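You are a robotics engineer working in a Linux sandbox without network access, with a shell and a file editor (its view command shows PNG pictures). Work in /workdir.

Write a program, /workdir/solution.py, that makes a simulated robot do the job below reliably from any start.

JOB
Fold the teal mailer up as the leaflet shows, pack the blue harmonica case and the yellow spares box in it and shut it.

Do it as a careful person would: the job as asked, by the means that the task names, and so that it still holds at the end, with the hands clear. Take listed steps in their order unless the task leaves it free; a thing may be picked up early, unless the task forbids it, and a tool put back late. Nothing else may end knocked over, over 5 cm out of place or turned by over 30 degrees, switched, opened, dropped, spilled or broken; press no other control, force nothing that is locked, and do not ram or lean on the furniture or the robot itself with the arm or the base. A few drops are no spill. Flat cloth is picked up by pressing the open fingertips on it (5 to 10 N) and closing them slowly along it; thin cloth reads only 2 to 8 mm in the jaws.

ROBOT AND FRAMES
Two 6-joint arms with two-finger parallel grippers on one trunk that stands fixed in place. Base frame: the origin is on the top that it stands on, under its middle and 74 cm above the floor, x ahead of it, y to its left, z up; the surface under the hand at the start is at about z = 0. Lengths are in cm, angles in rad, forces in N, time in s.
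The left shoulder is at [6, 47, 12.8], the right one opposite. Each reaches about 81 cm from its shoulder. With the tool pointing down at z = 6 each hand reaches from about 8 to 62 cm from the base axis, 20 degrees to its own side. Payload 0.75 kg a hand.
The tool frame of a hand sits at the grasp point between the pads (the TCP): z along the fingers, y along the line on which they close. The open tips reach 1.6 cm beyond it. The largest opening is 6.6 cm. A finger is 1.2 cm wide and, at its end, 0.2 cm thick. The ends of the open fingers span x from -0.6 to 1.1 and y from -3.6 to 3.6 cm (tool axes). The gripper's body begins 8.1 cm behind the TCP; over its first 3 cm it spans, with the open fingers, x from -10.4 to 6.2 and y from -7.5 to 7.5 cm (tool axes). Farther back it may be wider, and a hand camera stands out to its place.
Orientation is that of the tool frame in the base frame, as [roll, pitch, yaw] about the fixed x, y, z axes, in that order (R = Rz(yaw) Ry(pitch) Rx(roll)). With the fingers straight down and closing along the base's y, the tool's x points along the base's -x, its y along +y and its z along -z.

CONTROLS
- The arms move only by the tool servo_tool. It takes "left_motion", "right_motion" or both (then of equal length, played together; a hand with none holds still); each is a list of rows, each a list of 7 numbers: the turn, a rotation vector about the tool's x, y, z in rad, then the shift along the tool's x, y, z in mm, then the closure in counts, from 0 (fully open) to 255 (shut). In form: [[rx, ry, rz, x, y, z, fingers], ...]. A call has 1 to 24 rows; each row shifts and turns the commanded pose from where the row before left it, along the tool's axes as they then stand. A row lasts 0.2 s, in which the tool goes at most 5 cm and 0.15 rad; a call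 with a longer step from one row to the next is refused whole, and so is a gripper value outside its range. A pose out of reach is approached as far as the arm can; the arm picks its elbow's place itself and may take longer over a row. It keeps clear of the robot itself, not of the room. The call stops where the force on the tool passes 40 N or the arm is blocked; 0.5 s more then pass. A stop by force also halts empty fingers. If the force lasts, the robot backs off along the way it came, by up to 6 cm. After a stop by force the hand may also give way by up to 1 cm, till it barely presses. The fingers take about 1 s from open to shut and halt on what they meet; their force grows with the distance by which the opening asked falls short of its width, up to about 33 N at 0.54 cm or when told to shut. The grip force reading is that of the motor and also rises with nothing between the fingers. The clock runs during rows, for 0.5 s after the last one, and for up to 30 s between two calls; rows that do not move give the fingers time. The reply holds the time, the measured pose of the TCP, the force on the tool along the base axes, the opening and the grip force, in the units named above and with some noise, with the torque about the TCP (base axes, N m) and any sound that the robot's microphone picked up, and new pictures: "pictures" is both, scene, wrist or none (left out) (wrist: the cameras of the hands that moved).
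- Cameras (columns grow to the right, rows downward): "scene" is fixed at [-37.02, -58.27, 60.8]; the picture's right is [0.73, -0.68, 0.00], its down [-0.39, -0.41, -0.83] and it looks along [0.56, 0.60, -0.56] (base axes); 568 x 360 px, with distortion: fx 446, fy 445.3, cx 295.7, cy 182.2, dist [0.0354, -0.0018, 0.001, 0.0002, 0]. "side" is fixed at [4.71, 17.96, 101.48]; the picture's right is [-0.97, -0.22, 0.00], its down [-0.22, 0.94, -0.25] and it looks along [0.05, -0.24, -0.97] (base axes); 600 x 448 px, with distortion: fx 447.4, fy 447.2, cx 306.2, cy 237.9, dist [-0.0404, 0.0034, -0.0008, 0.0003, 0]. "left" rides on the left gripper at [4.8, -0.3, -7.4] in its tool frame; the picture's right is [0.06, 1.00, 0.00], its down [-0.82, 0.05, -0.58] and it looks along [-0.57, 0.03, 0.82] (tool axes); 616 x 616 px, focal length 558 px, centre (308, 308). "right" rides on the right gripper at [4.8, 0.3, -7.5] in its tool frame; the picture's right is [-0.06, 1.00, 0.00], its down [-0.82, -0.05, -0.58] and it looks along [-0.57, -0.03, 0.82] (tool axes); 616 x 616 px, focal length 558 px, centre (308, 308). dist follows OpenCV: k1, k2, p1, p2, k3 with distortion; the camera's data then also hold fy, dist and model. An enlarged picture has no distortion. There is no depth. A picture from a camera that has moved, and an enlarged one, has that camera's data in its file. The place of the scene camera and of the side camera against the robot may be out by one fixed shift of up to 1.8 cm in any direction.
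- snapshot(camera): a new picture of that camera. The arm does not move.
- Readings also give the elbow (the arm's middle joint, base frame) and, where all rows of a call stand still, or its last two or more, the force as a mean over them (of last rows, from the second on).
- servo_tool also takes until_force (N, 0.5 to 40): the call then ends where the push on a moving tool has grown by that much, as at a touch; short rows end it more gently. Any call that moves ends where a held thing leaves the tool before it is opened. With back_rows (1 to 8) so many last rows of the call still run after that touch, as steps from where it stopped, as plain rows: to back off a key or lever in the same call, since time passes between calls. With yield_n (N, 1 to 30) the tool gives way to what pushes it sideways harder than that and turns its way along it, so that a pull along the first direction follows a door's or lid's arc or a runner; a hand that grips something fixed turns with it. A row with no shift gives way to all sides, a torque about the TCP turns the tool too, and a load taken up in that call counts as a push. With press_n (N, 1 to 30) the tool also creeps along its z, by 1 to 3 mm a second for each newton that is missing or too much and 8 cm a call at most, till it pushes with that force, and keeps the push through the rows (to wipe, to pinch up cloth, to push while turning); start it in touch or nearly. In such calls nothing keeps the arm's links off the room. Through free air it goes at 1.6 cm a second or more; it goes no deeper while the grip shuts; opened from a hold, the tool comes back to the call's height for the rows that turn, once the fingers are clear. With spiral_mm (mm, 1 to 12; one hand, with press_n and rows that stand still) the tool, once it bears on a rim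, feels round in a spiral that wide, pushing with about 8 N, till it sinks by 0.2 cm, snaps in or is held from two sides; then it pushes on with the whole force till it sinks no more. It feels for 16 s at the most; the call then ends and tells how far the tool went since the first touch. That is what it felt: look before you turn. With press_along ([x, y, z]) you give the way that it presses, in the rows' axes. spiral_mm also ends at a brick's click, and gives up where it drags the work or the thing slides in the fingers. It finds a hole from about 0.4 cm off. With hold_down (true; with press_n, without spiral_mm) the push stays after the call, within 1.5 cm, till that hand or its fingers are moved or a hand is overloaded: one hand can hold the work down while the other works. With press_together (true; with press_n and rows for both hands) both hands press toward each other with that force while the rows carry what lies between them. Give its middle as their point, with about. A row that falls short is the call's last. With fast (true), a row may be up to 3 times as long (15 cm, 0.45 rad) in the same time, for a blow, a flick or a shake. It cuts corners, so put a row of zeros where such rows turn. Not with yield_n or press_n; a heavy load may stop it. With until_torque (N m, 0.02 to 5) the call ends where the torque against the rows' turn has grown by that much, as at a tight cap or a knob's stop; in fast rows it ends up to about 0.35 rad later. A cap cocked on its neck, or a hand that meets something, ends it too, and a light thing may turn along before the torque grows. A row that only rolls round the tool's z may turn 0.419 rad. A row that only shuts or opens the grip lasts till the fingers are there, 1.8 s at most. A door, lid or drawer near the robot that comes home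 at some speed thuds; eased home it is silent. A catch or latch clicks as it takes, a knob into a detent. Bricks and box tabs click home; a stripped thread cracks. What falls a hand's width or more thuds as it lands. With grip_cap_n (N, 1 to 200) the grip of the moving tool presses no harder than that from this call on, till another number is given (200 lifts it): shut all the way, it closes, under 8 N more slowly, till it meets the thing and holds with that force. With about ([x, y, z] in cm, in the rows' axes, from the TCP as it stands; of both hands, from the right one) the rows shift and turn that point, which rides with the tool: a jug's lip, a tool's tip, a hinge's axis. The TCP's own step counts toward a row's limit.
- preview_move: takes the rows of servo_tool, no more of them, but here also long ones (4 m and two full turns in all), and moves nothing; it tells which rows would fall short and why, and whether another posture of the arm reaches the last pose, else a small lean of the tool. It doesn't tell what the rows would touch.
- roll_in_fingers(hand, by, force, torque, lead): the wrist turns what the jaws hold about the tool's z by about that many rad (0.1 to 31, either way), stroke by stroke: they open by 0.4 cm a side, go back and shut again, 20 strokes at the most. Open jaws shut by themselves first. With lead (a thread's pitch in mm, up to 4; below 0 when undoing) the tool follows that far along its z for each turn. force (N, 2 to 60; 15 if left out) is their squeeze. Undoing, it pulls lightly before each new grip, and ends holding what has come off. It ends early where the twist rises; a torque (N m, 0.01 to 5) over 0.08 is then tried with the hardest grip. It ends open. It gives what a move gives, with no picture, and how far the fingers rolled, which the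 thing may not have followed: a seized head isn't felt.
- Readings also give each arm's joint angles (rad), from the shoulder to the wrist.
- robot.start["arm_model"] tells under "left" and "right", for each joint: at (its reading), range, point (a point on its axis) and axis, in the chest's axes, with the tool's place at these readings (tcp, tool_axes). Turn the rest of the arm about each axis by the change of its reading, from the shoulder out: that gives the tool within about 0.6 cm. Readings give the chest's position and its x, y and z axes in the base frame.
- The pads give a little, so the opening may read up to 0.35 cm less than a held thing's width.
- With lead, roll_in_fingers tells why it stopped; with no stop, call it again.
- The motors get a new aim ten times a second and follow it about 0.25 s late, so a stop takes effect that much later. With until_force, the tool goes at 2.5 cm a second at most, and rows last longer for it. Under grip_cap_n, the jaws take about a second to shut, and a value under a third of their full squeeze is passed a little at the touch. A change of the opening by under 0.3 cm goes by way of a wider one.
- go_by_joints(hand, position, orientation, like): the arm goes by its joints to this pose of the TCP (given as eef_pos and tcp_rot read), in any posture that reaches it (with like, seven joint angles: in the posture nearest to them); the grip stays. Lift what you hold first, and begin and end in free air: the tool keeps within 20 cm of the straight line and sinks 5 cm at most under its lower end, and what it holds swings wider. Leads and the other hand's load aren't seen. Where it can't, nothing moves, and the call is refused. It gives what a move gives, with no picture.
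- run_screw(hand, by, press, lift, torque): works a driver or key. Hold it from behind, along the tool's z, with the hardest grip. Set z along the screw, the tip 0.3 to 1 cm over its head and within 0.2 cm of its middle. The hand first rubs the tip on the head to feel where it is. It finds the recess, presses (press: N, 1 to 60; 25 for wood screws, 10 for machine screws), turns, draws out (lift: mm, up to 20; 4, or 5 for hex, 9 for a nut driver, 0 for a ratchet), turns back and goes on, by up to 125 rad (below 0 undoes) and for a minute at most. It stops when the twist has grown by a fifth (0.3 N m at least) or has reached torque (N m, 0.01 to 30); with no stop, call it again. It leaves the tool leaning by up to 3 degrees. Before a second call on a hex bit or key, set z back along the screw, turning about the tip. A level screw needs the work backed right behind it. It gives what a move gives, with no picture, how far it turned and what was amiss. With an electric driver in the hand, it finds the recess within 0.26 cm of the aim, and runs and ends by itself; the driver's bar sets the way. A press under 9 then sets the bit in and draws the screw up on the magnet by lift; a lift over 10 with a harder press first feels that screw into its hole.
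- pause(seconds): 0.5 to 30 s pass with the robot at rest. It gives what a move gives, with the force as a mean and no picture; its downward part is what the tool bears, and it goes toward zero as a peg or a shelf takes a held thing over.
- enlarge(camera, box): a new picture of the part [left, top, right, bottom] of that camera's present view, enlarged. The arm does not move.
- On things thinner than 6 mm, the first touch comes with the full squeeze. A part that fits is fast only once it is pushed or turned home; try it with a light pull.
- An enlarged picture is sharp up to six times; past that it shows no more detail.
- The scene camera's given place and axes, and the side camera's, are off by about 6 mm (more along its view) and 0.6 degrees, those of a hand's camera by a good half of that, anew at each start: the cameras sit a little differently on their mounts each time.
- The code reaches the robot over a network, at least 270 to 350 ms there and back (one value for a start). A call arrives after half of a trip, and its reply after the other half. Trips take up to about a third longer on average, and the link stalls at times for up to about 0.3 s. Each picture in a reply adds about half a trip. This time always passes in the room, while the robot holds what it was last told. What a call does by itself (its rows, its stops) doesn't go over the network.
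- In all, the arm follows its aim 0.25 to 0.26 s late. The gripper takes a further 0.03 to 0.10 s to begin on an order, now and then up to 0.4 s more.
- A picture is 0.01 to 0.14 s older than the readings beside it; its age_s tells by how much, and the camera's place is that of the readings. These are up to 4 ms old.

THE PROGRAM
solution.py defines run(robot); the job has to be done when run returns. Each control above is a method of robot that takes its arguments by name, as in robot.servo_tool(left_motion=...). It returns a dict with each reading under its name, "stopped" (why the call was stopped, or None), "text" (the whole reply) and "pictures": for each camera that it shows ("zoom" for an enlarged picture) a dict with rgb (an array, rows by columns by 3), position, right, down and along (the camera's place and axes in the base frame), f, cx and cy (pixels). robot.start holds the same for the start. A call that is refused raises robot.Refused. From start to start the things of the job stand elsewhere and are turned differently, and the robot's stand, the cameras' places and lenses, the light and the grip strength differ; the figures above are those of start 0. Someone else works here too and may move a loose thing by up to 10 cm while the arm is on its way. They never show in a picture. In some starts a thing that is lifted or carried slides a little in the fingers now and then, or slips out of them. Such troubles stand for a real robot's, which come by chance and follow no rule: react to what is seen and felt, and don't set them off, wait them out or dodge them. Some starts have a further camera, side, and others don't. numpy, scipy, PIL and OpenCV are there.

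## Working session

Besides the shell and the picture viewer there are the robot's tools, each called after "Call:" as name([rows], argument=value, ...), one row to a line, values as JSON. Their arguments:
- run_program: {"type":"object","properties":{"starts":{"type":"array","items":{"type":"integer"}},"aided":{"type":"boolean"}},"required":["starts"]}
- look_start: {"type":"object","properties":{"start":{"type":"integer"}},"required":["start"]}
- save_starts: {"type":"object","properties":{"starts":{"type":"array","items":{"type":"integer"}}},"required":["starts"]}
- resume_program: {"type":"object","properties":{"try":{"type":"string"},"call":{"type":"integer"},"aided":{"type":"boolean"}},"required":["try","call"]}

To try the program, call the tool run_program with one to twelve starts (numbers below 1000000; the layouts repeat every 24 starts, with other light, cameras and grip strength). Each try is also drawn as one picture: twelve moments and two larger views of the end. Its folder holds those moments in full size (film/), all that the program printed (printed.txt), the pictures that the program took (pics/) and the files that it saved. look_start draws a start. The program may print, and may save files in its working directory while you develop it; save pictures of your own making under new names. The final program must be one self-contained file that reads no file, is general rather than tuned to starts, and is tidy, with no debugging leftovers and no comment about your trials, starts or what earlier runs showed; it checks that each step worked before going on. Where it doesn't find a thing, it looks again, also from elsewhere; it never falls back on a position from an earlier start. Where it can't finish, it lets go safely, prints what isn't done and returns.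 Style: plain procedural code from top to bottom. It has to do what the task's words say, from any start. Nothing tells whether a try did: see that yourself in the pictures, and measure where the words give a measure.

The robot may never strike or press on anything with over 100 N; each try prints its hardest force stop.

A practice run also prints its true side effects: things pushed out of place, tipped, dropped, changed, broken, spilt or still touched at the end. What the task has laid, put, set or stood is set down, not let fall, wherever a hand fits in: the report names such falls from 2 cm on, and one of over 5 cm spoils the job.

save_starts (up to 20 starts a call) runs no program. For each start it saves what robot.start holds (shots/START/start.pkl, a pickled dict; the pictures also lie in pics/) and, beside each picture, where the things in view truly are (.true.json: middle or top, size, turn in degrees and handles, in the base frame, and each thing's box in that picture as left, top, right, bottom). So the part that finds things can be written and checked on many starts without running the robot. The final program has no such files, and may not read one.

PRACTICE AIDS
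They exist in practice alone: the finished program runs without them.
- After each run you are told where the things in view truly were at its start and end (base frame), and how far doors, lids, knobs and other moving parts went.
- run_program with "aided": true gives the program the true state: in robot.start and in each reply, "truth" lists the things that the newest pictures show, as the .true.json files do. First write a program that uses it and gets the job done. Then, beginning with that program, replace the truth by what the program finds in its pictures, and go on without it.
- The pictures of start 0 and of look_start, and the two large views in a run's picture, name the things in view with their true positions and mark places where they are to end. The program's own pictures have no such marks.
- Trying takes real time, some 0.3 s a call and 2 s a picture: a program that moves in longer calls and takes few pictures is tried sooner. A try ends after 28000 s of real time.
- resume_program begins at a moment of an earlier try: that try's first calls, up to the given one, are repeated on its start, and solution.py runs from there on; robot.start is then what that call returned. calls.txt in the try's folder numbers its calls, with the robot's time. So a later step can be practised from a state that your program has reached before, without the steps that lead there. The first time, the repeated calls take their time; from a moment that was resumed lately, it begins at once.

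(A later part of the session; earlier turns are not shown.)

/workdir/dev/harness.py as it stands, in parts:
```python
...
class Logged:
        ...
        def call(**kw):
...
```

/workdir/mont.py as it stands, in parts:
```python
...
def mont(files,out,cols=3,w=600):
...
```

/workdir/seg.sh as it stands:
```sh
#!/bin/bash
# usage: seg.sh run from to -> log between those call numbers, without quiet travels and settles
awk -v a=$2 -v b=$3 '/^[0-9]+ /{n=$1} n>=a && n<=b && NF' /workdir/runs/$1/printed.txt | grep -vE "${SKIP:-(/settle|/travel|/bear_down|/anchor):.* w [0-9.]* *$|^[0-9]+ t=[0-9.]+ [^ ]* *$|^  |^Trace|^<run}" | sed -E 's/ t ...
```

```bash
cd /workdir && grep -H "heard" runs/046_start*/printed.txt | cut -c6-200; ./seg.sh 046_start2 188 197;  ./seg.sh 046_start19 198 207; ./seg.sh 046_start2 252 262; ./seg.sh 046_start19 258 272
cat > pic.py <<'E'
import sys,os,re,glob
sys.path.insert(0,'/workdir'); from mont import mont
# usage: pic.py cols width run:call[,call] ...
fs=[]
for a in sys.argv[3:]:
    run,ns=a.split(':'); d=f'/workdir/runs/{run}'; pics=sorted(f for f in glob.glob(d+'/pics/*.png') if not os.path.basename(f).startswith('000'))
    calls=[l for l in open(d+'/calls.txt') if re.match(r'\s*\d+',l)]
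    k=0; idx={}
    import pickle
    tags={e['n']:e for e in pickle.load(open(d+'/log.pkl','rb')) if 'r' in e}
    for l in calls:
        n=int(re.match(r'\s*(\d+)',l)[1])
        if n<min(tags): continue
        t=tags.get(n,{}).get('tag','')
        if 'snapshot' in l or 'enlarge' in l or 'servo_tool' in l and not any(w in t for w in ('find_mailer','park','settle','bear')): idx[n]=k; k+=1
    fs+=[pics[idx[int(n)]+len(pics)-k] for n in ns.split(',')]
mont('/workdir/v/a.png',int(sys.argv[1]),int(sys.argv[2]),fs)
E
sed -n '148,152p' runs/046_start9/calls.txt | cut -c1-150; cat mont.py
```

```text
046_start19/printed.txt:226 t=482.9 build_right_wall/fold_ears:967 | r 3.1 -7.6 3.5 e -4 -7 -4 F -6 -12 4 w 0.00 >> RBE:136 heard: click, click
046_start19/printed.txt:269 t=585.4 build_right_wall/roll_side:1033 | r -1.2 -9.8 2.0 e 1 3 7 F -2 -4 1 w 0.83 heard: click, click
046_start2/printed.txt:216 t=463.4 build_right_wall/fold_ears:967 | r 3.0 -7.8 3.4 e -5 -9 -3 F -5 -11 3 w 0.00 >> RBE:139 heard: click, click
046_start2/printed.txt:260 t=569.0 build_right_wall/roll_side:1033 | r -1.4 -9.9 1.8 e -1 1 5 F -6 -12 1 w 0.84 heard: click, click
046_start9/printed.txt:219 t=473.5 build_right_wall/fold_ears:967 | r 3.5 -6.8 3.5 e -1 0 -3 F -5 -11 5 w 0.00 >> RBE:144 heard: click, click
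046_start9/printed.txt:327 t=682.7 pack_goods/stow_goods:1156 | l -1.5 0.2 2.1 e 0 2 -9 F 4 -10 11 w 3.95 >> LT:81 yello:28.0 -2.8 1.2 -91.0 0.0 blue :24.1 -3.3 2.5 89.0 1.0 heard: click, click
189 roll_side:1025 | l -1.3 9.1 8.8 e 0 17 30 F -4 18 1 w 6.57 >> LBE:90 LO:90 LT:22 LI:41 
190 roll_side:1025 | l -1.1 7.5 6.3 e 2 2 5 F -6 24 7 w 6.08 >> LBE:94 LT:50 LI:46 place:23.4 -17.1 -1.0 
191 roll_side:1027 | l -1.4 8.6 2.6 e -1 -1 -1 F -6 27 0 w 4.09 >> LBE:90 LFE:93 LT:98 LI:51 
192 roll_side:1028 | l -1.3 9.9 1.8 e -0 -2 5 F 5 -24 7 w 0.84 >> LFE:90 LT:71 LI:110 
193 roll_side:1031 | l -1.3 9.9 1.8 e -0 -2 8 F 6 -24 8 w 0.81 >> LT:75 LI:105 
194 roll_side:1032 | l -1.4 10.1 1.5 e -1 1 6 F -3 10 -1 w 4.99 
195 roll_side:1033 | l -1.3 10.0 2.3 e -0 -1 10 F -6 24 1 w 0.84 
196 build_left_wall:1053 | r -5.8 -7.3 11.6 e 1 2 -0 F -0 2 -8 w 3.47 
=== mark build_left_wall at call 196
SEE145 build_right_wall:1057 [23.4 -17.1 -0.6] d 0.2 -0.1 -0.7 err 0.0 -0.1 -0.6 fit 194 245 TILT(0, 0.3) F=89/90 B=86/86 RFE=0/-12
198 roll_side:1025 | l -1.2 8.9 8.7 e 1 15 29 F -6 20 0 w 6.59 >> LBE:93 LO:91 LT:26 LI:35 
199 roll_side:1025 | l -1.0 7.5 6.4 e 3 1 6 F -6 26 4 w 6.08 >> B:85 LFE:108 LT:56 place:23.4 -17.4 -1.0 
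200 roll_side:1027 | l -1.3 8.5 2.5 e 0 -2 -2 F -6 20 1 w 4.10 >> LFE:95 LT:96 LI:54 
201 roll_side:1028 | l -1.2 9.8 1.9 e 1 -2 6 F 1 -12 4 w 0.83 >> LFE:90 LT:70 LI:110 
202 roll_side:1031 | l -1.2 9.8 1.9 e 1 -2 10 F 5 -19 11 w 0.83 >> LT:77 LI:104 
203 roll_side:1032 | l -1.2 9.8 1.9 e 1 -3 10 F -3 10 0 w 5.00 
204 roll_side:1033 | l -1.2 9.8 1.9 e 1 -2 6 F -6 20 1 w 0.83 
206 build_left_wall:1053 | r -5.5 -7.8 11.6 e 1 0 0 F 1 4 -10 w 3.49 
=== mark build_left_wall at call 206
SEE152 build_right_wall:1057 [23.5 -17.7 -0.5] d 0.2 -0.1 -0.4 err 0.0 -0.2 -0.5 fit 188 272 TILT(0, 0.3) F=89/90 B=85/85 RFE=0/-13
253 travel:466 | r -1.0 -24.8 4.6 e 3 -1 4 F 1 -2 7 w 6.60 >> RFE:82 
254 roll_side:1025 | r -1.4 -8.9 8.6 e -1 -15 28 F -4 -14 1 w 6.57 >> RFE:90 RO:90 RT:42 RI:25 
255 roll_side:1025 | r -1.3 -7.7 5.6 e 0 -3 -2 F -5 -18 7 w 6.04 >> RT:77 place:26.0 -3.3 -11.0 
256 roll_side:1027 | r -1.5 -8.5 2.2 e -2 2 -5 F -2 -5 4 w 4.06 >> LI:98 RT:99 RI:51 
257 roll_side:1028 | r -1.5 -9.9 1.8 e -2 1 5 F 0 2 11 w 0.84 >> RT:71 RI:109 
258 roll_side:1031 | r -1.5 -9.9 1.7 e -2 1 8 F 2 3 17 w 0.84 >> RT:78 RI:102 
259 roll_side:1032 | r -1.5 -9.9 1.7 e -2 1 8 F 1 1 1 w 5.02 
260 roll_side:1033 | r -1.4 -9.9 1.8 e -1 1 5 F -6 -12 1 w 0.84 heard: click, click
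261 build_right_wall:1063 | l -1.5 10.0 9.6 e -2 -1 -4 F 1 -0 -7 w 4.03 
260 travel:466 | r -1.3 -24.6 4.3 e -0 1 2 F 2 -1 7 w 6.59 >> RFE:82 
261 roll_side:1025 | r -1.3 -8.9 8.8 e 0 -15 30 F -5 -12 2 w 6.59 >> RBE:90 RFE:90 RO:90 RT:32 RI:32 
262 roll_side:1025 | r -1.3 -7.6 5.5 e 0 -2 -3 F -5 -13 1 w 6.12 >> RT:71 place:25.9 -3.0 -10.0 tilt:0.0 0.2 
263 roll_side:1027 | r -1.2 -7.7 5.1 e 1 10 24 F 5 9 3 w 5.80 >> RT:78 stopped in row 2 (right hand): the held thing left the tool; the commanded pose is now the measured one
265 roll_side:1027 | r -1.3 -8.6 2.5 e 0 1 -2 F -5 -11 1 w 4.07 >> RT:100 RI:50 
266 roll_side:1028 | r -1.2 -9.8 2.1 e 1 3 8 F -1 3 6 w 0.83 >> F:88 RT:73 RI:107 
267 roll_side:1031 | r -1.2 -9.7 2.0 e 1 3 11 F 2 7 16 w 0.83 >> RT:79 RI:101 
268 roll_side:1032 | r -1.2 -9.7 2.0 e 1 3 11 F -0 -2 -1 w 5.00 
269 roll_side:1033 | r -1.2 -9.8 2.0 e 1 3 7 F -2 -4 1 w 0.83 heard: click, click
271 build_right_wall:1063 | l -1.3 9.9 9.7 e -0 -1 -3 F -0 2 -8 w 4.03 
148 308.1 s servo_tool
149 314.3 s servo_tool
150 319.3 s servo_tool
151 323.3 s pause
152 325.6 s servo_tool
import sys
from PIL import Image, ImageDraw
def mont(files,out,cols=3,w=600):
    ims=[Image.open(f).convert('RGB') if isinstance(f,str) else Image.fromarray(f) for f in files]
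    ims=[im.resize((w,int(im.size[1]*w/im.size[0])),Image.LANCZOS) for im in ims]
    h=max(im.size[1] for im in ims); rows=(len(ims)+cols-1)//cols
    M=Image.new('RGB',(w*cols,h*rows))
    for i,im in enumerate(ims):
        if isinstance(files[i],str): ImageDraw.Draw(im).text((3,3),files[i].split('/')[-1][:-4],fill=(255,0,255))
        M.paste(im,((i%cols)*w,(i//cols)*h))
    M.save(out)
if __name__=='__main__':
    mont(sys.argv[4:],sys.argv[1],int(sys.argv[2]),int(sys.argv[3]))
```

```bash
cd /workdir && ls && wc -l src/*.py dev/*.py && cat src/a_geom.py src/b_card.py src/c_arm.py
```

```text
base.py
brief.sh
dev
dry.py
last.sh
mk.sh
mont.py
old
pic.py
pics
runs
seg.sh
shots
solution.py
src
start0
v
    76 src/a_geom.py
    69 src/b_card.py
   219 src/c_arm.py
   105 src/d_way.py
   247 src/e_see.py
    68 src/f_start.py
   282 src/g_hold.py
   112 src/h_pack.py
   119 src/i_lid.py
    34 src/z_run.py
    44 dev/box.py
    64 dev/e10.py
    97 dev/e11.py
   111 dev/e12.py
   151 dev/e13.py
   208 dev/e14.py
   226 dev/e15.py
    50 dev/e6.py
    28 dev/e7.py
    32 dev/e8.py
    89 dev/e9.py
     9 dev/ed.py
    92 dev/harness.py
    26 dev/kin.py
   142 dev/lib1.py
    42 dev/prim.py
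    16 dev/refit.py
    20 dev/vis.py
  2778 total
"""Folds the teal mailer, packs the two goods into it and shuts it.

Lengths are in cm, angles of the card and the tool in degrees, joint angles in rad.
A hand's position is that of its fingertips. The mailer's own axes are u (toward
the lid), v (to the left of that) and z, from the middle of its floor.
"""
import re

import cv2
import numpy as np
from scipy import ndimage
from scipy.optimize import least_squares
from scipy.sparse.csgraph import dijkstra
from scipy.spatial import ConvexHull, cKDTree
from scipy.spatial.transform import Rotation

HANDS = ('left', 'right')
SIDE = {'left': 1, 'right': -1}
OTHER = {'left': 'right', 'right': 'left'}


class Failed(Exception):
    pass


def need(condition, trouble):
    if not condition:
        raise Failed(trouble)


# ---------------------------------------------------------------- geometry

def vec(*figures):
    return np.array(figures, float)


def sind(a):
    return np.sin(np.radians(a))


def cosd(a):
    return np.cos(np.radians(a))


def unit(v):
    return np.asarray(v, float) / np.linalg.norm(v)


def turn_x(a):
    c, s = np.cos(a), np.sin(a)
    return np.array([[1, 0, 0], [0, c, -s], [0, s, c]])


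def turn_y(a):
    c, s = np.cos(a), np.sin(a)
    return np.array([[c, 0, s], [0, 1, 0], [-s, 0, c]])


def turn_z(a):
    c, s = np.cos(a), np.sin(a)
    return np.array([[c, -s, 0], [s, c, 0], [0, 0, 1]])


def turn(vector):
    return cv2.Rodrigues(np.array(vector, float))[0]


def turn_between(R0, R1):
    return Rotation.from_matrix(R0.T @ R1).as_rotvec()


def lean(azimuth, elevation, roll):
    """Tool axes with the wrist in that direction from the tips; at roll 0 the camera is underneath."""
    a, e, r = np.radians([azimuth, 90 - elevation, roll])
    return turn_z(a) @ turn_y(e) @ turn_z(r) @ np.diag([1., -1, -1])


# ---------------------------------------------------------------- the card

CARD = 0.3
HALF_U, HALF_V, WALL = 5.65, 10.32, 7.3
EAR_V, LID_V, LID_U, TUCK_U = 10.0, 9.2, 12.95, 23.92


def mirrored(half):
    return half + [(u, -v) for u, v in half[::-1]]


def oblong(u0, u1, v0, v1):
    return [(u0, v0), (u1, v0), (u1, v1), (u0, v1)]


def cut_panels():
    """name: (parent, point on the crease, axis of the crease, outline), all in the flat blank."""
    panels = {
        'floor': (None, None, None, oblong(-HALF_U, HALF_U, -HALF_V, HALF_V)),
        'front': ('floor', (-HALF_U, 0), (0, 1), mirrored(
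            [(-HALF_U, EAR_V), (-LID_U, EAR_V), (-LID_U, 1.1), (-12.2, 0.8), (-11.85, 0.01)])),
        'back': ('floor', (HALF_U, 0), (0, -1), oblong(HALF_U, LID_U, -EAR_V, EAR_V)),
        'lid': ('back', (LID_U, 0), (0, -1), oblong(LID_U, TUCK_U, -LID_V, LID_V)),
        'tuck': ('lid', (TUCK_U, 0), (0, -1), mirrored(
            [(TUCK_U, 8.72), (28.2, 8.72), (29.1, 8.55), (29.85, 8.05), (30.35, 7.3), (30.52, 6.4)]))}
    ear = [(5.95, EAR_V), (5.95, 14.8), (6.35, 15.2), (11.1, 15.2), (12.5, 12.8), (12.7, EAR_V)]
    wing = [(13.2, LID_V), (13.3, 10.1), (13.65, 11.1), (14.25, 12.2), (15.1, 13.3), (16.3, 14.45),
            (17.8, 15.55), (20.95, 15.55), (23.2, LID_V)]
    for side, s in SIDE.items():
        for name, parent, v, outline in (
                ('back ear', 'back', EAR_V, ear),
                ('front ear', 'front', EAR_V, [(-u, v) for u, v in ear]),
                ('wing', 'lid', LID_V, wing),
                ('outer', 'floor', HALF_V, oblong(-5.75, 5.75, HALF_V, 17.62)),
                ('top', side + ' outer', 17.62, oblong(-5.35, 5.35, 17.62, 18.3)),
                ('inner', side + ' top', 18.3, [(-5.33, 18.3), (5.33, 18.3), (5.05, 25.4), (-5.05, 25.4)])):
            panels[f'{side} {name}'] = (parent, (0, s * v), (s, 0), [(a, s * b) for a, b in outline])
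    return panels


PANELS = cut_panels()
HULLS = {name: ConvexHull(panel[3]).equations for name, panel in PANELS.items()}

# What is known so far: the mailer's place (x, y, heading), the angle of each of its creases,
# each arm's errors (six joint zeros, then its foot's shift) and each camera's (shift, then turn).
KNOWN = {}


def box_frame(place=None):
    x, y, heading = KNOWN['place'] if place is None else place
    return turn_z(np.radians(heading)), np.array([x, y, 0.])


def panel_frames(folds):
    """For each panel the turn and shift from the flat blank's mid-plane to the mailer's axes, with those folds changed."""
    frames = {'floor': (np.eye(3), np.array([0, 0, CARD / 2]))}
    for name, (parent, point, axis, _) in list(PANELS.items())[1:]:
        R, t = frames[parent]
        point = np.array([*point, 0.])
        H = turn(np.radians(folds.get(name, KNOWN[name])) * np.array([*axis, 0.]))
        frames[name] = (R @ H, t + R @ (point - H @ point))
    return frames


def on_panel(name, folds, point):
    R, t = panel_frames(folds)[name]
    return R @ point + t


# ---------------------------------------------------------------- the arms

TIP, OPEN = 1.6, 6.6
SHOULDER = {hand: np.array([6, 47 * s, 12.8]) for hand, s in SIDE.items()}
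UPPER_ARM, ELBOW_KINK, FOREARM, HAND = np.hypot(30, 6), np.arctan2(6, 30), 30.0, 21.6
LOW = np.array([-3.054, -1.815, 0.035, -3.054, -1.832, -3.054])
HIGH = np.array([3.054, 1.221, 3.106, 3.054, 2.199, 3.054])
SLACK = np.array([2.5, 17, 7, 3.5, 4, 3.5]) / 1000
STIFFNESS = np.array([145, 200, 330, 100, 133, 30]) * 100.0
AS_READ = np.zeros(9)
ARM = {hand: {} for hand in HANDS}
LAST = {}


def forward(hand, q, error=None):
    """Fingertips, tool axes, and a point on and the axis of each joint, as they truly are at those readings."""
    error = KNOWN[hand + ' arm'] if error is None else error
    m, q, shoulder = -SIDE[hand], q + error[:6], SHOULDER[hand] + error[6:]
    base = turn_z(m * q[0])
    upper = base @ turn_y(q[1])
    elbow = shoulder + upper @ [6, 0, 30]
    fore = upper @ turn_y(q[2] - np.pi / 2)
    wrist = elbow + FOREARM * fore[:, 0]
    rolled = fore @ turn_x(m * q[3])
    bent = rolled @ turn_y(q[4])
    R = bent @ turn_x(m * q[5]) @ turn_y(np.pi / 2)
    points = [shoulder, shoulder, elbow, wrist, wrist, wrist]
    axes = [m * base[:, 2], base[:, 1], base[:, 1], m * fore[:, 0], rolled[:, 1], m * bent[:, 0]]
    return wrist + HAND * R[:, 2], R, np.array(points), np.array(axes)


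def inverse(hand, tip, R, near=None, error=None):
    """The joints' readings for that pose; of the two postures of the wrist the one nearer to `near`."""
    error = KNOWN[hand + ' arm'] if error is None else error
    m, shoulder = -SIDE[hand], SHOULDER[hand] + error[6:]
    w = tip - HAND * R[:, 2] - shoulder
    d = min(np.linalg.norm(w), UPPER_ARM + FOREARM - 0.01)
    yaw = np.arctan2(w[1], w[0])
    rise = np.arccos((UPPER_ARM ** 2 + d * d - FOREARM ** 2) / (2 * UPPER_ARM * d))
    q1 = np.arctan2(np.hypot(w[0], w[1]), w[2]) - rise - ELBOW_KINK
    q2 = np.pi - np.arccos((UPPER_ARM ** 2 + FOREARM ** 2 - d * d) / (2 * UPPER_ARM * FOREARM)) + ELBOW_KINK
    M = (turn_z(yaw) @ turn_y(q1 + q2 - np.pi / 2)).T @ R @ turn_y(-np.pi / 2)
    both = [np.array([m * yaw, q1, q2, m * np.arctan2(s * M[1, 0], -s * M[2, 0]),
                      s * np.arccos(np.clip(M[0, 0], -1, 1)), m * np.arctan2(s * M[0, 1], s * M[0, 2])]) - error[:6]
            for s in (1, -1)]
    return both[0] if near is None else min(both, key=lambda q: np.abs(q - near).sum())


def read_joints(hand):
    R = Rotation.from_euler('xyz', LAST[hand + '_tcp_rot']).as_matrix()
    return inverse(hand, LAST[hand + '_eef_pos'] + TIP * R[:, 2], R, np.delete(LAST[hand + '_joint angles'], 2), AS_READ)


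def hand_pose(hand):
    return forward(hand, read_joints(hand))[:2]


def take_over(hand, opening):
    """Go on from where the arm is read to be."""
    arm, q = ARM[hand], read_joints(hand)
    arm.update(sent=forward(hand, q, AS_READ)[:2], q=q, aim=(*hand_pose(hand), opening, np.zeros(3)),
               lag=np.zeros(6), travel=np.zeros(6), trim=np.zeros(6), adrift=True)


def command_for(hand, aim):
    """The pose to ask for: the aim, led by as much as friction, sag and the wanted push will hold the arm back."""
    arm = ARM[hand]
    tip, R, _, push = aim
    q = inverse(hand, tip, R, arm['q'])
    step = q - arm['q']
    lag = np.clip(arm['lag'] + step / 0.002, -1, 1)
    travel = np.where(np.abs(lag) < 1, 0, arm['travel'] * (lag == arm['lag']) + np.abs(step))
    trim = arm['trim'] * np.exp(-np.abs(step).max() / 0.3) * np.clip(1 - np.abs(lag - arm['lag']), 0, 1)
    _, _, points, axes = forward(hand, q)
    strain = np.sum(axes * np.cross(tip - points, push), axis=1) / STIFFNESS
    arm.update(q=q, aim=aim, lag=lag, travel=travel, trim=trim)
    return forward(hand, q + SLACK * lag + trim + arm['sag'] + strain, AS_READ)[:2]


def anchor(robot, hand):
    """Rows are steps from the robot's own commanded pose, which a stop leaves unknown: give it a known one."""
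    arm, q = ARM[hand], read_joints(hand)
    tip, R = forward(hand, q + arm['sag'], AS_READ)[:2]
    try:
        LAST.update(robot.go_by_joints(hand=hand, position=(tip - TIP * R[:, 2]).tolist(), like=np.insert(q, 2, 0).tolist(),
                                       orientation=Rotation.from_matrix(R).as_euler('xyz').tolist()))
        arm.update(sent=(tip, R), adrift=bool(LAST['stopped']))
    except robot.Refused:
        pass


def rows_for(aims):
    """The rows that take the hands to their next aims: one, or as many as the step's length needs."""
    steps, rows = {}, {}
    for hand, aim in aims.items():
        tip0, R0 = ARM[hand]['sent']
        tip1, R1 = ARM[hand]['sent'] = command_for(hand, aim)
        steps[hand] = turn_between(R0, R1), R0.T @ (tip1 - TIP * R1[:, 2] - tip0 + TIP * R0[:, 2])
    n = 1 + int(max(max(np.linalg.norm(a) / 0.148, np.linalg.norm(b) / 4.9) for a, b in steps.values()))
    for hand, (swing, shift) in steps.items():
        fingers = round(255 * (1 - aims[hand][2] / OPEN))
        rows[hand] = [[float(x) for x in (*(swing / n), *(turn(-swing * i / n) @ shift * 10 / n), fingers)]
                      for i in range(n)]
    return rows


def play(robot, tracks, **options):
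    """Send each hand's aims, a row apart. False if a hand was stopped on the way."""
    rows, source = {hand: [] for hand in tracks}, []
    for hand in tracks:
        if ARM[hand]['adrift']:
            anchor(robot, hand)
    for k, aims in enumerate(zip(*tracks.values())):
        for hand, more in rows_for(dict(zip(tracks, aims))).items():
            rows[hand] += more
        source += [k] * len(more)
    for first in range(0, len(source), 24):
        LAST.update(robot.servo_tool(**{h + '_motion': r[first:first + 24] for h, r in rows.items()}, **options))
        text, stopped = LAST['text'], LAST['stopped']
        if stopped or 'out of reach' in text:
            row = re.search(r'stopped in row (\d+)', text)
            k = source[min(first + (int(row[1]) if row else 24), len(source)) - 1]
            resting = {hand: ARM[hand]['aim'] for hand in HANDS if stopped and hand not in tracks}
            for hand, aim in {**resting, **{hand: track[k] for hand, track in tracks.items()}}.items():
                take_over(hand, aim[2])
            for hand, aim in resting.items():
                if np.any(aim[3]):
                    play(robot, {hand: [(*aim[:3], 0.7 * aim[3])] * 2})
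            harmless = not stopped or any(f'({hand} hand)' in text for hand in resting) \
                or 'left the tool' in text and not LAST.get('carrying')
            return harmless and play(robot, {hand: track[k + 1:] for hand, track in tracks.items()}, **options)
    return True


def learn_sag(hand):
    """After a free move: note how far each joint that has moved well hangs behind."""
    arm = ARM[hand]
    miss = arm['q'] - read_joints(hand)
    gain = np.where(arm['travel'] > 0.015, [.3, .6, .4, .2, .3, .2], 0)
    arm['sag'] = np.clip(arm['sag'] + gain * miss, -0.02, 0.02)


def between(hand, start, q0, goal, by_joints):
    """The poses from one aim to the next, as a function of the share gone."""
    q1 = inverse(hand, *goal[:2])
    swing = turn_between(start[1], goal[1])
    return lambda t: (start[0] + t * (goal[0] - start[0]),
                      forward(hand, q0 + t * (q1 - q0))[1] if by_joints else start[1] @ turn(t * swing),
                      goal[2], start[3] + t * (goal[3] - start[3]))


def move(robot, ways, speed=15, by_joints=False, **options):
    """Take each hand through its list of aims (tips, axes, opening, push), in step with the other hand."""
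    tracks = {hand: [ARM[hand]['aim']] for hand in ways}
    for k in range(max(map(len, ways.values()))):
        paths, rows = {}, 1
        for hand, way in ways.items():
            start, goal = tracks[hand][-1], way[min(k, len(way) - 1)]
            paths[hand] = between(hand, start, inverse(hand, *start[:2]), goal, by_joints)
            axes = [paths[hand](t)[1] for t in np.linspace(0, 1, 9)]
            swing = 8 * max(np.linalg.norm(turn_between(a, b)) for a, b in zip(axes, axes[1:]))
            rows = max(rows, np.linalg.norm(goal[0] - start[0]) / (0.2 * speed), swing / 0.115)
        rows = int(np.ceil(rows - 1e-6))
        for hand in ways:
            tracks[hand] += [paths[hand](i / rows) for i in range(1, rows + 1)]
    return play(robot, {hand: track[1:] for hand, track in tracks.items()}, **options)


def settle(robot, *hands, within=0.15):
    """Work off what the arms still miss their aims by."""
    for _ in range(3):
        off = [h for h in hands if np.linalg.norm(hand_pose(h)[0] - ARM[h]['aim'][0]) > within and LAST[h + '_ft_force'][2] < 16]
        if not off:
            return
        for hand in off:
            arm = ARM[hand]
            miss = arm['q'] - read_joints(hand)
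            lag = np.where(np.abs(miss) > 0.002, np.sign(miss), arm['lag'])
            arm.update(trim=np.where(np.abs(lag - arm['lag']) < 0.5, arm['trim'] + 0.9 * miss, 0), lag=lag)
        play(robot, {hand: [ARM[hand]['aim']] * 2 for hand in off})


def bear_down(robot, hand, reading=24):
    """Press on the bench till the force reads that much; the joints' friction takes a third of it."""
    for _ in range(5):
        tip, R, opening, push = ARM[hand]['aim']
        missing = reading - LAST[hand + '_ft_force'][2]
        if abs(missing) < 3:
            return
        play(robot, {hand: [(tip, R, opening, push - (0, 0, min(missing, 12)))] * 2})


def aim_at(point, R, opening=0.0, push=(0, 0, 0), finger=0):
    """An aim from figures in the mailer's axes; with `finger` (1 or -1) the point is that finger's tip."""
    B, origin = box_frame()
    return origin + B @ (point - R @ [0.3, finger * (opening / 2 + 0.1), 0]), B @ R, opening, B @ push


def carried(hand, place):
    """The aim that takes the mailer, as the hand now has hold of it, to that place."""
    tip, R, opening, push = ARM[hand]['aim']
    (B0, origin0), (B1, origin1) = box_frame(), box_frame(place)
    return origin1 + B1 @ B0.T @ (tip - origin0), B1 @ B0.T @ R, opening, push


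def drawn_back(aim, length):
    return aim[0] - length * aim[1][:, 2], aim[1], aim[2], np.zeros(3)


def width(hand):
    return LAST[hand + '_width']


def shifted(hand, shift=(0, 0, 0), opening=None):
    """The hand's present aim, moved along the base's axes and without any push."""
    tip, R, now, _ = ARM[hand]['aim']
    return tip + shift, R, now if opening is None else opening, np.zeros(3)
```

```bash
cd /workdir && cat src/d_way.py src/e_see.py
```

```text
# ---------------------------------------------------------------- free ways

KEEP_OUT = np.array([[(-8, 14, -9), (28, 38, 3.2)],       # where the tray with the goods may stand
                     [(17, 32, -9), (52, 58, 15)],        # the bench's left end
                     [(17, -90, -9), (52, -49, 6)]])      # the bench's right end


def shell(x, y, back, step=1.3):
    """Points on the faces of a block, in tool axes from the fingertips."""
    grid = np.stack(np.meshgrid(*[np.linspace(a, b, 2 + int((b - a) / step)) for a, b in (x, y, back)],
                                indexing='ij'), -1)
    outside = np.ones(grid.shape[:3], bool)
    outside[1:-1, 1:-1, 1:-1] = False
    return grid[outside] * [1, 1, -1]


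GRIPPER = np.vstack([shell((-2.3, 2.3), (-7.5, 7.5), (9.2, 11.3)), shell((4.1, 6.2), (-1.5, 1.5), (8.7, 10.5)),
                     shell((-11.7, -6.5), (-2.2, 2.2), (11.2, 15.3), 2), shell((-6, -3), (-2.2, 2.2), (11.5, 13), 2),
                     shell((-4, 2.5), (-3.5, 3.5), (12, 23), 2.5)])
FINGER = np.array([(x, y, -back) for back, thick in ((0, 0.15), (1.3, 0.7), (2.7, 1.3), (4, 1.85), (5.5, 2.4), (7, 2.6))
                   for x in (-0.2 - 0.35 * back, 0.85 + 0.28 * back) for y in (0, thick)])


def hand_points(hand, q, opening):
    tip, R, joints, axes = forward(hand, q)
    finger = FINGER + [0, opening / 2, 0]
    ring = [3.3 * (cosd(a) * axes[2] + sind(a) * np.cross(axes[2], axes[3])) for a in range(0, 360, 60)]
    forearm = (np.linspace(joints[2], joints[3], 10)[:, None] + ring).reshape(-1, 3)
    return np.vstack([tip + np.vstack([finger, finger * [1, -1, 1], GRIPPER]) @ R.T, forearm])


def gaps_to_card(points):
    B, origin = box_frame()
    points, gaps = (points - origin) @ B, np.full(len(points), 4.0)
    for name, (R, t) in panel_frames({}).items():
        close = np.flatnonzero(np.abs((points - t) @ R[:, 2]) < 4)
        local, edges = (points[close] - t) @ R, HULLS[name]
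        beside = np.max(local[:, :2] @ edges[:, :2].T + edges[:, 2], axis=1, initial=0)
        gaps[close] = np.minimum(gaps[close], np.hypot(beside, local[:, 2]))
    return gaps


def clearances(hand, aims):
    """For each aim, how near the hand comes to the card, the room, the other arm or the end of a joint."""
    joints = np.array([inverse(hand, *aim[:2]) for aim in aims])
    P = np.vstack([hand_points(hand, q, aim[2]) for q, aim in zip(joints, aims)])
    x, y, z = P.T
    other = ARM[OTHER[hand]]
    gaps = np.min([
        z, gaps_to_card(P),
        np.hypot(x + 0.27 * np.maximum(z - 8, 0), y) - np.where(z < 10, 6, 3.5),
        np.hypot(x - 6, np.abs(y) - 47) - np.where(z < 3, 11, np.where(z < 20, 7.5, -9)),
        np.max([y - 19, z - 27, 40 + 0.55 * z - x], axis=0),
        *[np.maximum(low - P, P - high).max(axis=1) for low, high in KEEP_OUT],
        cKDTree(hand_points(OTHER[hand], other['q'], other['aim'][2])).query(P, distance_upper_bound=6)[0] - 1.5,
    ], axis=0).reshape(len(aims), -1).min(axis=1)
    stretch = [np.linalg.norm(forward(hand, q)[0] - aim[0]) for q, aim in zip(joints, aims)]
    return np.min([gaps, 15 * np.minimum(joints - LOW, HIGH - joints).min(axis=1), 12 * (joints[:, 4] - 0.1),
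                   12 * (2.85 - joints[:, 2]), 4 - 20 * np.array(stretch)], axis=0)


def toll(gaps):
    return 1 + 1000 * np.exp(-3 * np.maximum(gaps, -0.5))


def free_way(hand, goal):
    """The cheapest way over a net of poses round both ends; nearness to anything makes a stretch dear."""
    start = (*ARM[hand]['aim'][:3], np.zeros(3))
    B, s = box_frame()[0], SIDE[hand]
    turning = between(hand, start, inverse(hand, *start[:2]), goal, True)
    near = [B @ d for d in ((0, 0, 4), (0, 5 * s, 2), (-4, 0, 3))]
    far = [B @ d for d in ((0, 0, 10), (0, 9 * s, 6), (-6, 0, 11), (-5, 7 * s, 11), (0, 15 * s, 9), (5, 9 * s, 12),
                           (-3, 3 * s, 19))]
    poses = []
    for end in (start, goal):
        poses += [(end[0] + d, *end[1:]) for d in near + [-7 * end[1][:, 2]]]
        poses += [(end[0] + d, turning(t)[1], *end[2:]) for d in far for t in (0, 0.5, 1)]
    poses = [start, goal] + [pose for pose, gap in zip(poses, clearances(hand, poses)) if gap > 0.6]
    joints, tips = np.array([inverse(hand, *pose[:2]) for pose in poses]), np.array([pose[0] for pose in poses])
    lengths = 1 + np.linalg.norm(tips[:, None] - tips, axis=2) + 10 * np.abs(joints[:, None] - joints)[..., 3:].max(axis=2)
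    costs, known = lengths.copy(), set()
    while True:
        after, route = dijkstra(costs, indices=1, return_predecessors=True)[1], [0]
        while route[-1] != 1:
            route.append(after[route[-1]])
        fresh = [leg for leg in zip(route, route[1:]) if leg not in known]
        if not fresh:
            return [poses[k] for k in route[1:]]
        a, b = fresh[-(len(known) % 2)]
        path = between(hand, poses[a], joints[a], poses[b], True)
        shares = np.linspace(0, 1, 2 + int(lengths[a, b] / 1.6), endpoint=False)
        costs[a, b] = costs[b, a] = lengths[a, b] * toll(clearances(hand, [path(t + shares[1] / 2) for t in shares])).mean()
        known.add((a, b))


def travel(robot, hand, goal):
    if np.any(ARM[hand]['aim'][3]):
        move(robot, {hand: [shifted(hand), shifted(hand, (0, 0, 1.5))]}, speed=4)
    for _ in range(2):
        if move(robot, {hand: free_way(hand, goal)}, speed=20, by_joints=True):
            if np.linalg.norm(hand_pose(hand)[0] - goal[0]) < 1.3:
                return learn_sag(hand)
            take_over(hand, goal[2])


# ---------------------------------------------------------------- seeing

def rim(outline, step=0.5):
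    """Points along an outline, and the outward direction at each."""
    corners = np.array(outline, float)
    sense = np.sign(cv2.contourArea(corners.astype(np.float32), True))
    points, outward = [], []
    for a, b in zip(corners, np.roll(corners, -1, axis=0)):
        n = 1 + int(np.linalg.norm(b - a) / step)
        points += list(np.linspace(a, b, n, endpoint=False))
        outward += [sense * unit([b[1] - a[1], a[0] - b[0]])] * n
    return np.array(points), np.array(outward)


RIMS = {name: rim(panel[3]) for name, panel in PANELS.items()}
IS_CUT = np.concatenate([np.min([np.max((points + 0.15 * outward) @ edges[:, :2].T + edges[:, 2], axis=1)
                                 for edges in HULLS.values()], axis=0) > 0.01 for points, outward in RIMS.values()])
MOUNT = {hand: (np.array([4.8, -0.28 * s, -9.12]), Rotation.from_euler('ZYZ', [176.6 * s, 35.1, -90], True).as_matrix())
         for hand, s in SIDE.items()}
PAD = rim([(-0.15, -0.05), (0.85, -0.05), (2.71, -5.55), (-1.12, -5.55)], 0.1)
CAMERAS = {}
SHRINK = 3


def axes_of(picture):
    return np.column_stack([picture['right'], picture['down'], picture['along']])


def view_of(camera, picture):
    """A picture sorted into the card's teal, its thin brown cut edges and the bare bench; the grey arms count as none."""
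    r, g, b = cv2.GaussianBlur(picture['rgb'].astype(np.float32), (0, 0), 1).transpose(2, 0, 1)
    green, warmth = (g - r) / (g + r + 15), (r - b) / (r + b + 60)
    teal = (green > 0.09) & (b > 0.6 * g) & (b < 1.25 * g)
    wood = (r > 1.08 * g) & (r < 1.4 * g) & (r > b + 45) & (r < 2.8 * b)
    warm, bright = (np.median(warmth[wood]), np.median(r[wood])) if wood.mean() > 0.02 else (0.24, 220)
    bare = (warmth > 0.75 * warm) & (r > 1.06 * g) | (r > max(0.95 * bright, 150)) & ~teal
    broad = 25 if camera in HANDS else 9
    filled = cv2.morphologyEx(green, cv2.MORPH_CLOSE, np.ones((broad, broad)))
    cuts = cv2.GaussianBlur(((filled > 0.15) & (green < 0.5 * filled)).astype(np.float32), (0, 0), broad / 2.5)
    view = dict(picture, camera=camera, axes=axes_of(picture), teal=teal, bare=bare, cuts=np.minimum(3 * cuts, 1),
                votes=cv2.resize(teal.astype(np.float32) - bare, None, None, 1 / SHRINK, 1 / SHRINK, cv2.INTER_AREA))
    if camera in HANDS and 'q' not in view:
        place, axes = MOUNT[camera]
        R = view['axes'] @ axes.T
        view['q'] = inverse(camera, view['position'] - R @ place, R, read_joints(camera), AS_READ)
    return view


def project(view, known, points):
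    """Pixels of the points, and how many pixels a cm is wide at each."""
    camera, pivot, axes, behind = view['camera'], view['position'], view['axes'], 0
    if camera in HANDS:
        pivot, R = forward(camera, view['q'], known[camera + ' arm'])[:2]
        axes, behind = R @ MOUNT[camera][1], MOUNT[camera][0] @ MOUNT[camera][1]
    error = known[camera + ' camera']
    local = (points - pivot) @ (axes @ turn(error[3:])) - behind - error[:3]
    scale = view['f'] / np.where(local[:, 2] > 1, local[:, 2], np.nan)
    return local[:, :2] * scale[:, None] + [view['cx'] - 0.5, view['cy'] - 0.5], scale


def take_view(robot, camera, points):
    """A new picture; of a fixed camera only the part round those points, enlarged."""
    if camera in HANDS:
        return view_of(camera, robot.snapshot(camera=camera)['pictures'][camera])
    pixels = project(CAMERAS[camera], KNOWN, points)[0]
    whole = np.array(CAMERAS[camera]['rgb'].shape[1::-1])
    size = whole * np.clip(((np.ptp(pixels, axis=0) + 50) / whole).max(), 0.2, 0.95)
    corner = np.clip((pixels.min(axis=0) + pixels.max(axis=0) - size) / 2, 0, whole - size)
    box = [int(x) for x in (*corner, *(corner + size))]
    return view_of(camera, robot.enlarge(camera=camera, box=box)['pictures']['zoom'])


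def card_rims(known):
    """For each panel its rim points, their outward directions and its normal, in the base frame."""
    B, origin = box_frame(known['place'])
    return [(origin + B @ t + RIMS[name][0] @ (B @ R[:, :2]).T, RIMS[name][1] @ (B @ R[:, :2]).T, B @ R[:, 2])
            for name, (R, t) in panel_frames(known).items()]


def near_faces(view, rims):
    return [points + CARD / 2 * np.sign(normal @ (view['position'] - points[0])) * normal for points, _, normal in rims]


def cover(view, known, faces, shrink):
    """The pixels that those faces would cover."""
    mask = np.zeros(np.round(np.array(view['teal'].shape) / shrink).astype(int), np.uint8)
    pixels = (project(view, known, np.vstack(faces))[0] + 0.5) / shrink - 0.5
    for face in np.split(pixels, np.cumsum([len(face) for face in faces])):
        face = face[np.isfinite(face[:, 0])]
        if len(face):
            cv2.fillPoly(mask, [np.round(16 * face).astype(np.int32)], 1, shift=4)
    return mask


def card_votes(views, known):
    """The teal, less the bare bench, that the card would cover in those views, in square cm, and the cut edges it meets."""
    rims, total = card_rims(known), 0
    cut = np.vstack([points for points, _, _ in rims])[IS_CUT]
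    for view in views:
        pixel = SHRINK * np.linalg.norm(view['position'] - box_frame()[1]) / view['f']
        total += pixel ** 2 * np.sum(view['votes'] * cover(view, known, near_faces(view, rims), SHRINK))
        total += np.sum(pixels_of(view['cuts'], project(view, known, cut)[0]))
    return total


def varied(spreads, x):
    """What is known, with each figure named in `spreads` changed by x times its spread."""
    known = dict(KNOWN)
    for (key, spread), part in zip(spreads.items(), np.split(x, np.cumsum([np.size(s) for s in spreads.values()]))):
        known[key] = known[key] + spread * part.reshape(np.shape(spread))
    return known


def climb(score, x, steps, ways=None):
    """Change x along one way at a time (by default one figure), by ever smaller steps, while the score rises."""
    best, ways = score(x), np.eye(len(x)) if ways is None else ways
    for step in steps:
        rising = True
        while rising:
            rising = False
            for change in np.vstack([ways, -ways]) * step:
                value = score(x + change)
                if value > best:
                    x, best, rising = x + change, value, True
    return x, best


def pixels_of(image, pixels, outside=0):
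    x, y = np.moveaxis(np.nan_to_num(pixels, nan=-9), -1, 0)
    return ndimage.map_coordinates(np.asarray(image, np.float32), [y, x], order=1, cval=outside)


def match_edges(view, known, reach):
    """Pair the rim points on the card's outline with the nearest edge from teal to bare bench."""
    rims = card_rims(known)
    faces = near_faces(view, rims)
    points, outward = np.vstack(faces), np.vstack([r[1] for r in rims])
    pixels, scale = project(view, known, points)
    along = project(view, known, points + 0.1 * np.vstack([np.cross(r[1], r[2]) for r in rims]))[0] - pixels
    across = along[:, ::-1] * [1, -1] / np.linalg.norm(along, axis=1)[:, None]
    across *= np.sign(np.sum((project(view, known, points + 0.1 * outward)[0] - pixels) * across, axis=1))[:, None]
    index = np.flatnonzero(np.isfinite(across[:, 0]))
    line = lambda cm, more=0: pixels[index, None] + (scale[index, None] * cm + more)[..., None] * across[index, None]
    inside = pixels_of(cover(view, known, faces, 1), line(np.array([-0.3, 0.4, 0.8])))
    index = index[(inside[:, 0] > 0.5) & (inside[:, 1:] < 0.5).all(axis=1)]
    offsets = np.arange(-reach, reach, 0.02)
    teal = pixels_of(view['teal'], line(offsets)) > 0.5
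    edge = teal[:, :-1] & ~teal[:, 1:] & (pixels_of(view['bare'], line(offsets[1:] + 0.3, 4)) > 0.5) \
        & (pixels_of(view['teal'], line(offsets[1:] - 0.2, -2)) > 0.5)
    nearest = np.where(edge, np.abs(offsets[1:]), 99).argmin(axis=1)
    found = edge.any(axis=1)
    return index[found], line(offsets[nearest, None] + 0.01)[found, 0], (across / scale[:, None])[index[found]]


def edge_misses(views, matches, known):
    rims = card_rims(known)
    return np.nan_to_num(np.concatenate([
        np.sum((project(view, known, np.vstack(near_faces(view, rims))[index])[0] - seen) * across, axis=1)
        for view, (index, seen, across) in zip(views, matches)]))


def fit_edges(views, spreads, x, reaches):
    """Draw the card's outline onto the edges in the views. Gives the length of outline that fits."""
    for reach in reaches:
        matches = [match_edges(view, varied(spreads, x), reach) for view in views]
        misses = edge_misses(views, matches, varied(spreads, x))
        slopes = np.column_stack([(edge_misses(views, matches, varied(spreads, x + dx)) - misses) / 1e-4
                                  for dx in 1e-4 * np.eye(len(x))])
        step = np.zeros(len(x))
        for _ in range(5):
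            weighted = slopes.T * 8 / (1 + ((misses + slopes @ step) / (0.25 * reach)) ** 2) ** 2
            step = -np.linalg.solve(weighted @ slopes + np.eye(len(x)), weighted @ misses + x)
        x = x + step
    KNOWN.update(varied(spreads, x))
    return 0.5 * np.sum(np.abs(misses + slopes @ step) < 0.15), 0.5 * len(misses)


def fit_fingers(hand, views):
    """Where the hand's camera sits on its mount, from the dark outline of the open fingers."""
    light = cv2.GaussianBlur(np.mean([np.log(view['rgb'][..., 1] + 10.) for view in views], axis=0), (0, 0), 1.5)
    place, axes = MOUNT[hand]

    def light_at(shift, gap):
        x, z = (PAD[0] + gap * PAD[1])[PAD[0][:, 1] > -5.4].T
        local = (np.vstack([np.c_[x, 0 * x + y, z] for y in (OPEN / 2, -OPEN / 2)]) - place) @ axes - shift
        return pixels_of(light, views[0]['f'] * local[:, :2] / local[:, 2:] + views[0]['cx'] - 0.5, np.nan)

    shift = np.zeros(3)
    for gap in (0.6, 0.25, 0.1, 0.04):
        contrast = lambda x: sum(np.nanmean(np.minimum(light_at(x, g) - light_at(x, -g), 0.8)) for g in (gap, gap / 2))
        shift = climb(contrast, shift, (gap / 2, gap / 4))[0]
    KNOWN[hand + ' camera'] = np.r_[shift, 0, 0, 0]


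def all_views(robot, points):
    return [take_view(robot, camera, points) for camera in CAMERAS]


def card_points():
    return np.vstack([points for points, _, _ in card_rims(KNOWN)])


def fit_card(views, folds):
    spreads = {'place': vec(2, 2, 5), **dict.fromkeys(folds, 12.)}
    score = lambda x: card_votes(views, varied(spreads, x)) - np.minimum(2 * x * x, 8 + np.abs(x)).sum()
    ways = np.eye(3 + len(folds))
    starts = sorted((np.array(list(np.ndindex(7, 7, 5))) - (3, 3, 2)) * (2, 2, 3) @ ways[:3], key=score)[-5:]
    x = max((climb(score, x, (1, 0.5), ways[:3])[0] for x in starts), key=score)
    for name, way in zip(folds, ways[3:]):
        x = max([x] + [x + way * (a - KNOWN[name]) / 12 for a in range(-40, 170, 8)], key=score)
    buckling = [0, 0, 0] + [{'back': -1, 'lid': 1.4}.get(name, 0) for name in folds]
    KNOWN.update(varied(spreads, climb(score, x, (1, 0.5, 0.25, 0.12), np.vstack([ways, buckling]))[0]))
    spreads.update({name: 4. if name in folds else 1.5 for name in PANELS if KNOWN[name] or name in folds})
    fitting, seen = fit_edges(views, spreads, np.zeros(2 + len(spreads)), (1.2, 0.8, 0.5, 0.4, 0.4))
    return fitting > max(20, 0.6 * seen)


def look(robot, *folds):
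    """Find the mailer's place anew, and the angles of the creases named."""
    LAST['views'] = all_views(robot, card_points())
    return fit_card(LAST['views'], folds)


def approach(robot, goals, *folds):
    """Bring hands to their goals at the loose mailer, and again if it has been moved meanwhile."""
    for _ in range(4):
        for hand, goal in goals().items():
            travel(robot, hand, goal)
        before = KNOWN['place']
        look(robot, *folds)
        if np.all(np.abs(KNOWN['place'] - before) < (1, 1, 5)):
            return move(robot, {hand: [goal] for hand, goal in goals().items()})
    raise Failed('the mailer does not stay where it is')


def wake(robot):
    LAST.update(robot.start)
    KNOWN.update(dict.fromkeys(PANELS, 0.0), place=np.zeros(3))
    for camera, picture in robot.start['pictures'].items():
        CAMERAS[camera] = dict(picture, camera=camera, axes=axes_of(picture))
        KNOWN[camera + ' camera'] = np.zeros(6)
    for hand in HANDS:
        KNOWN[hand + ' arm'] = AS_READ
        ARM[hand]['sag'] = np.zeros(6)
        take_over(hand, OPEN)
```

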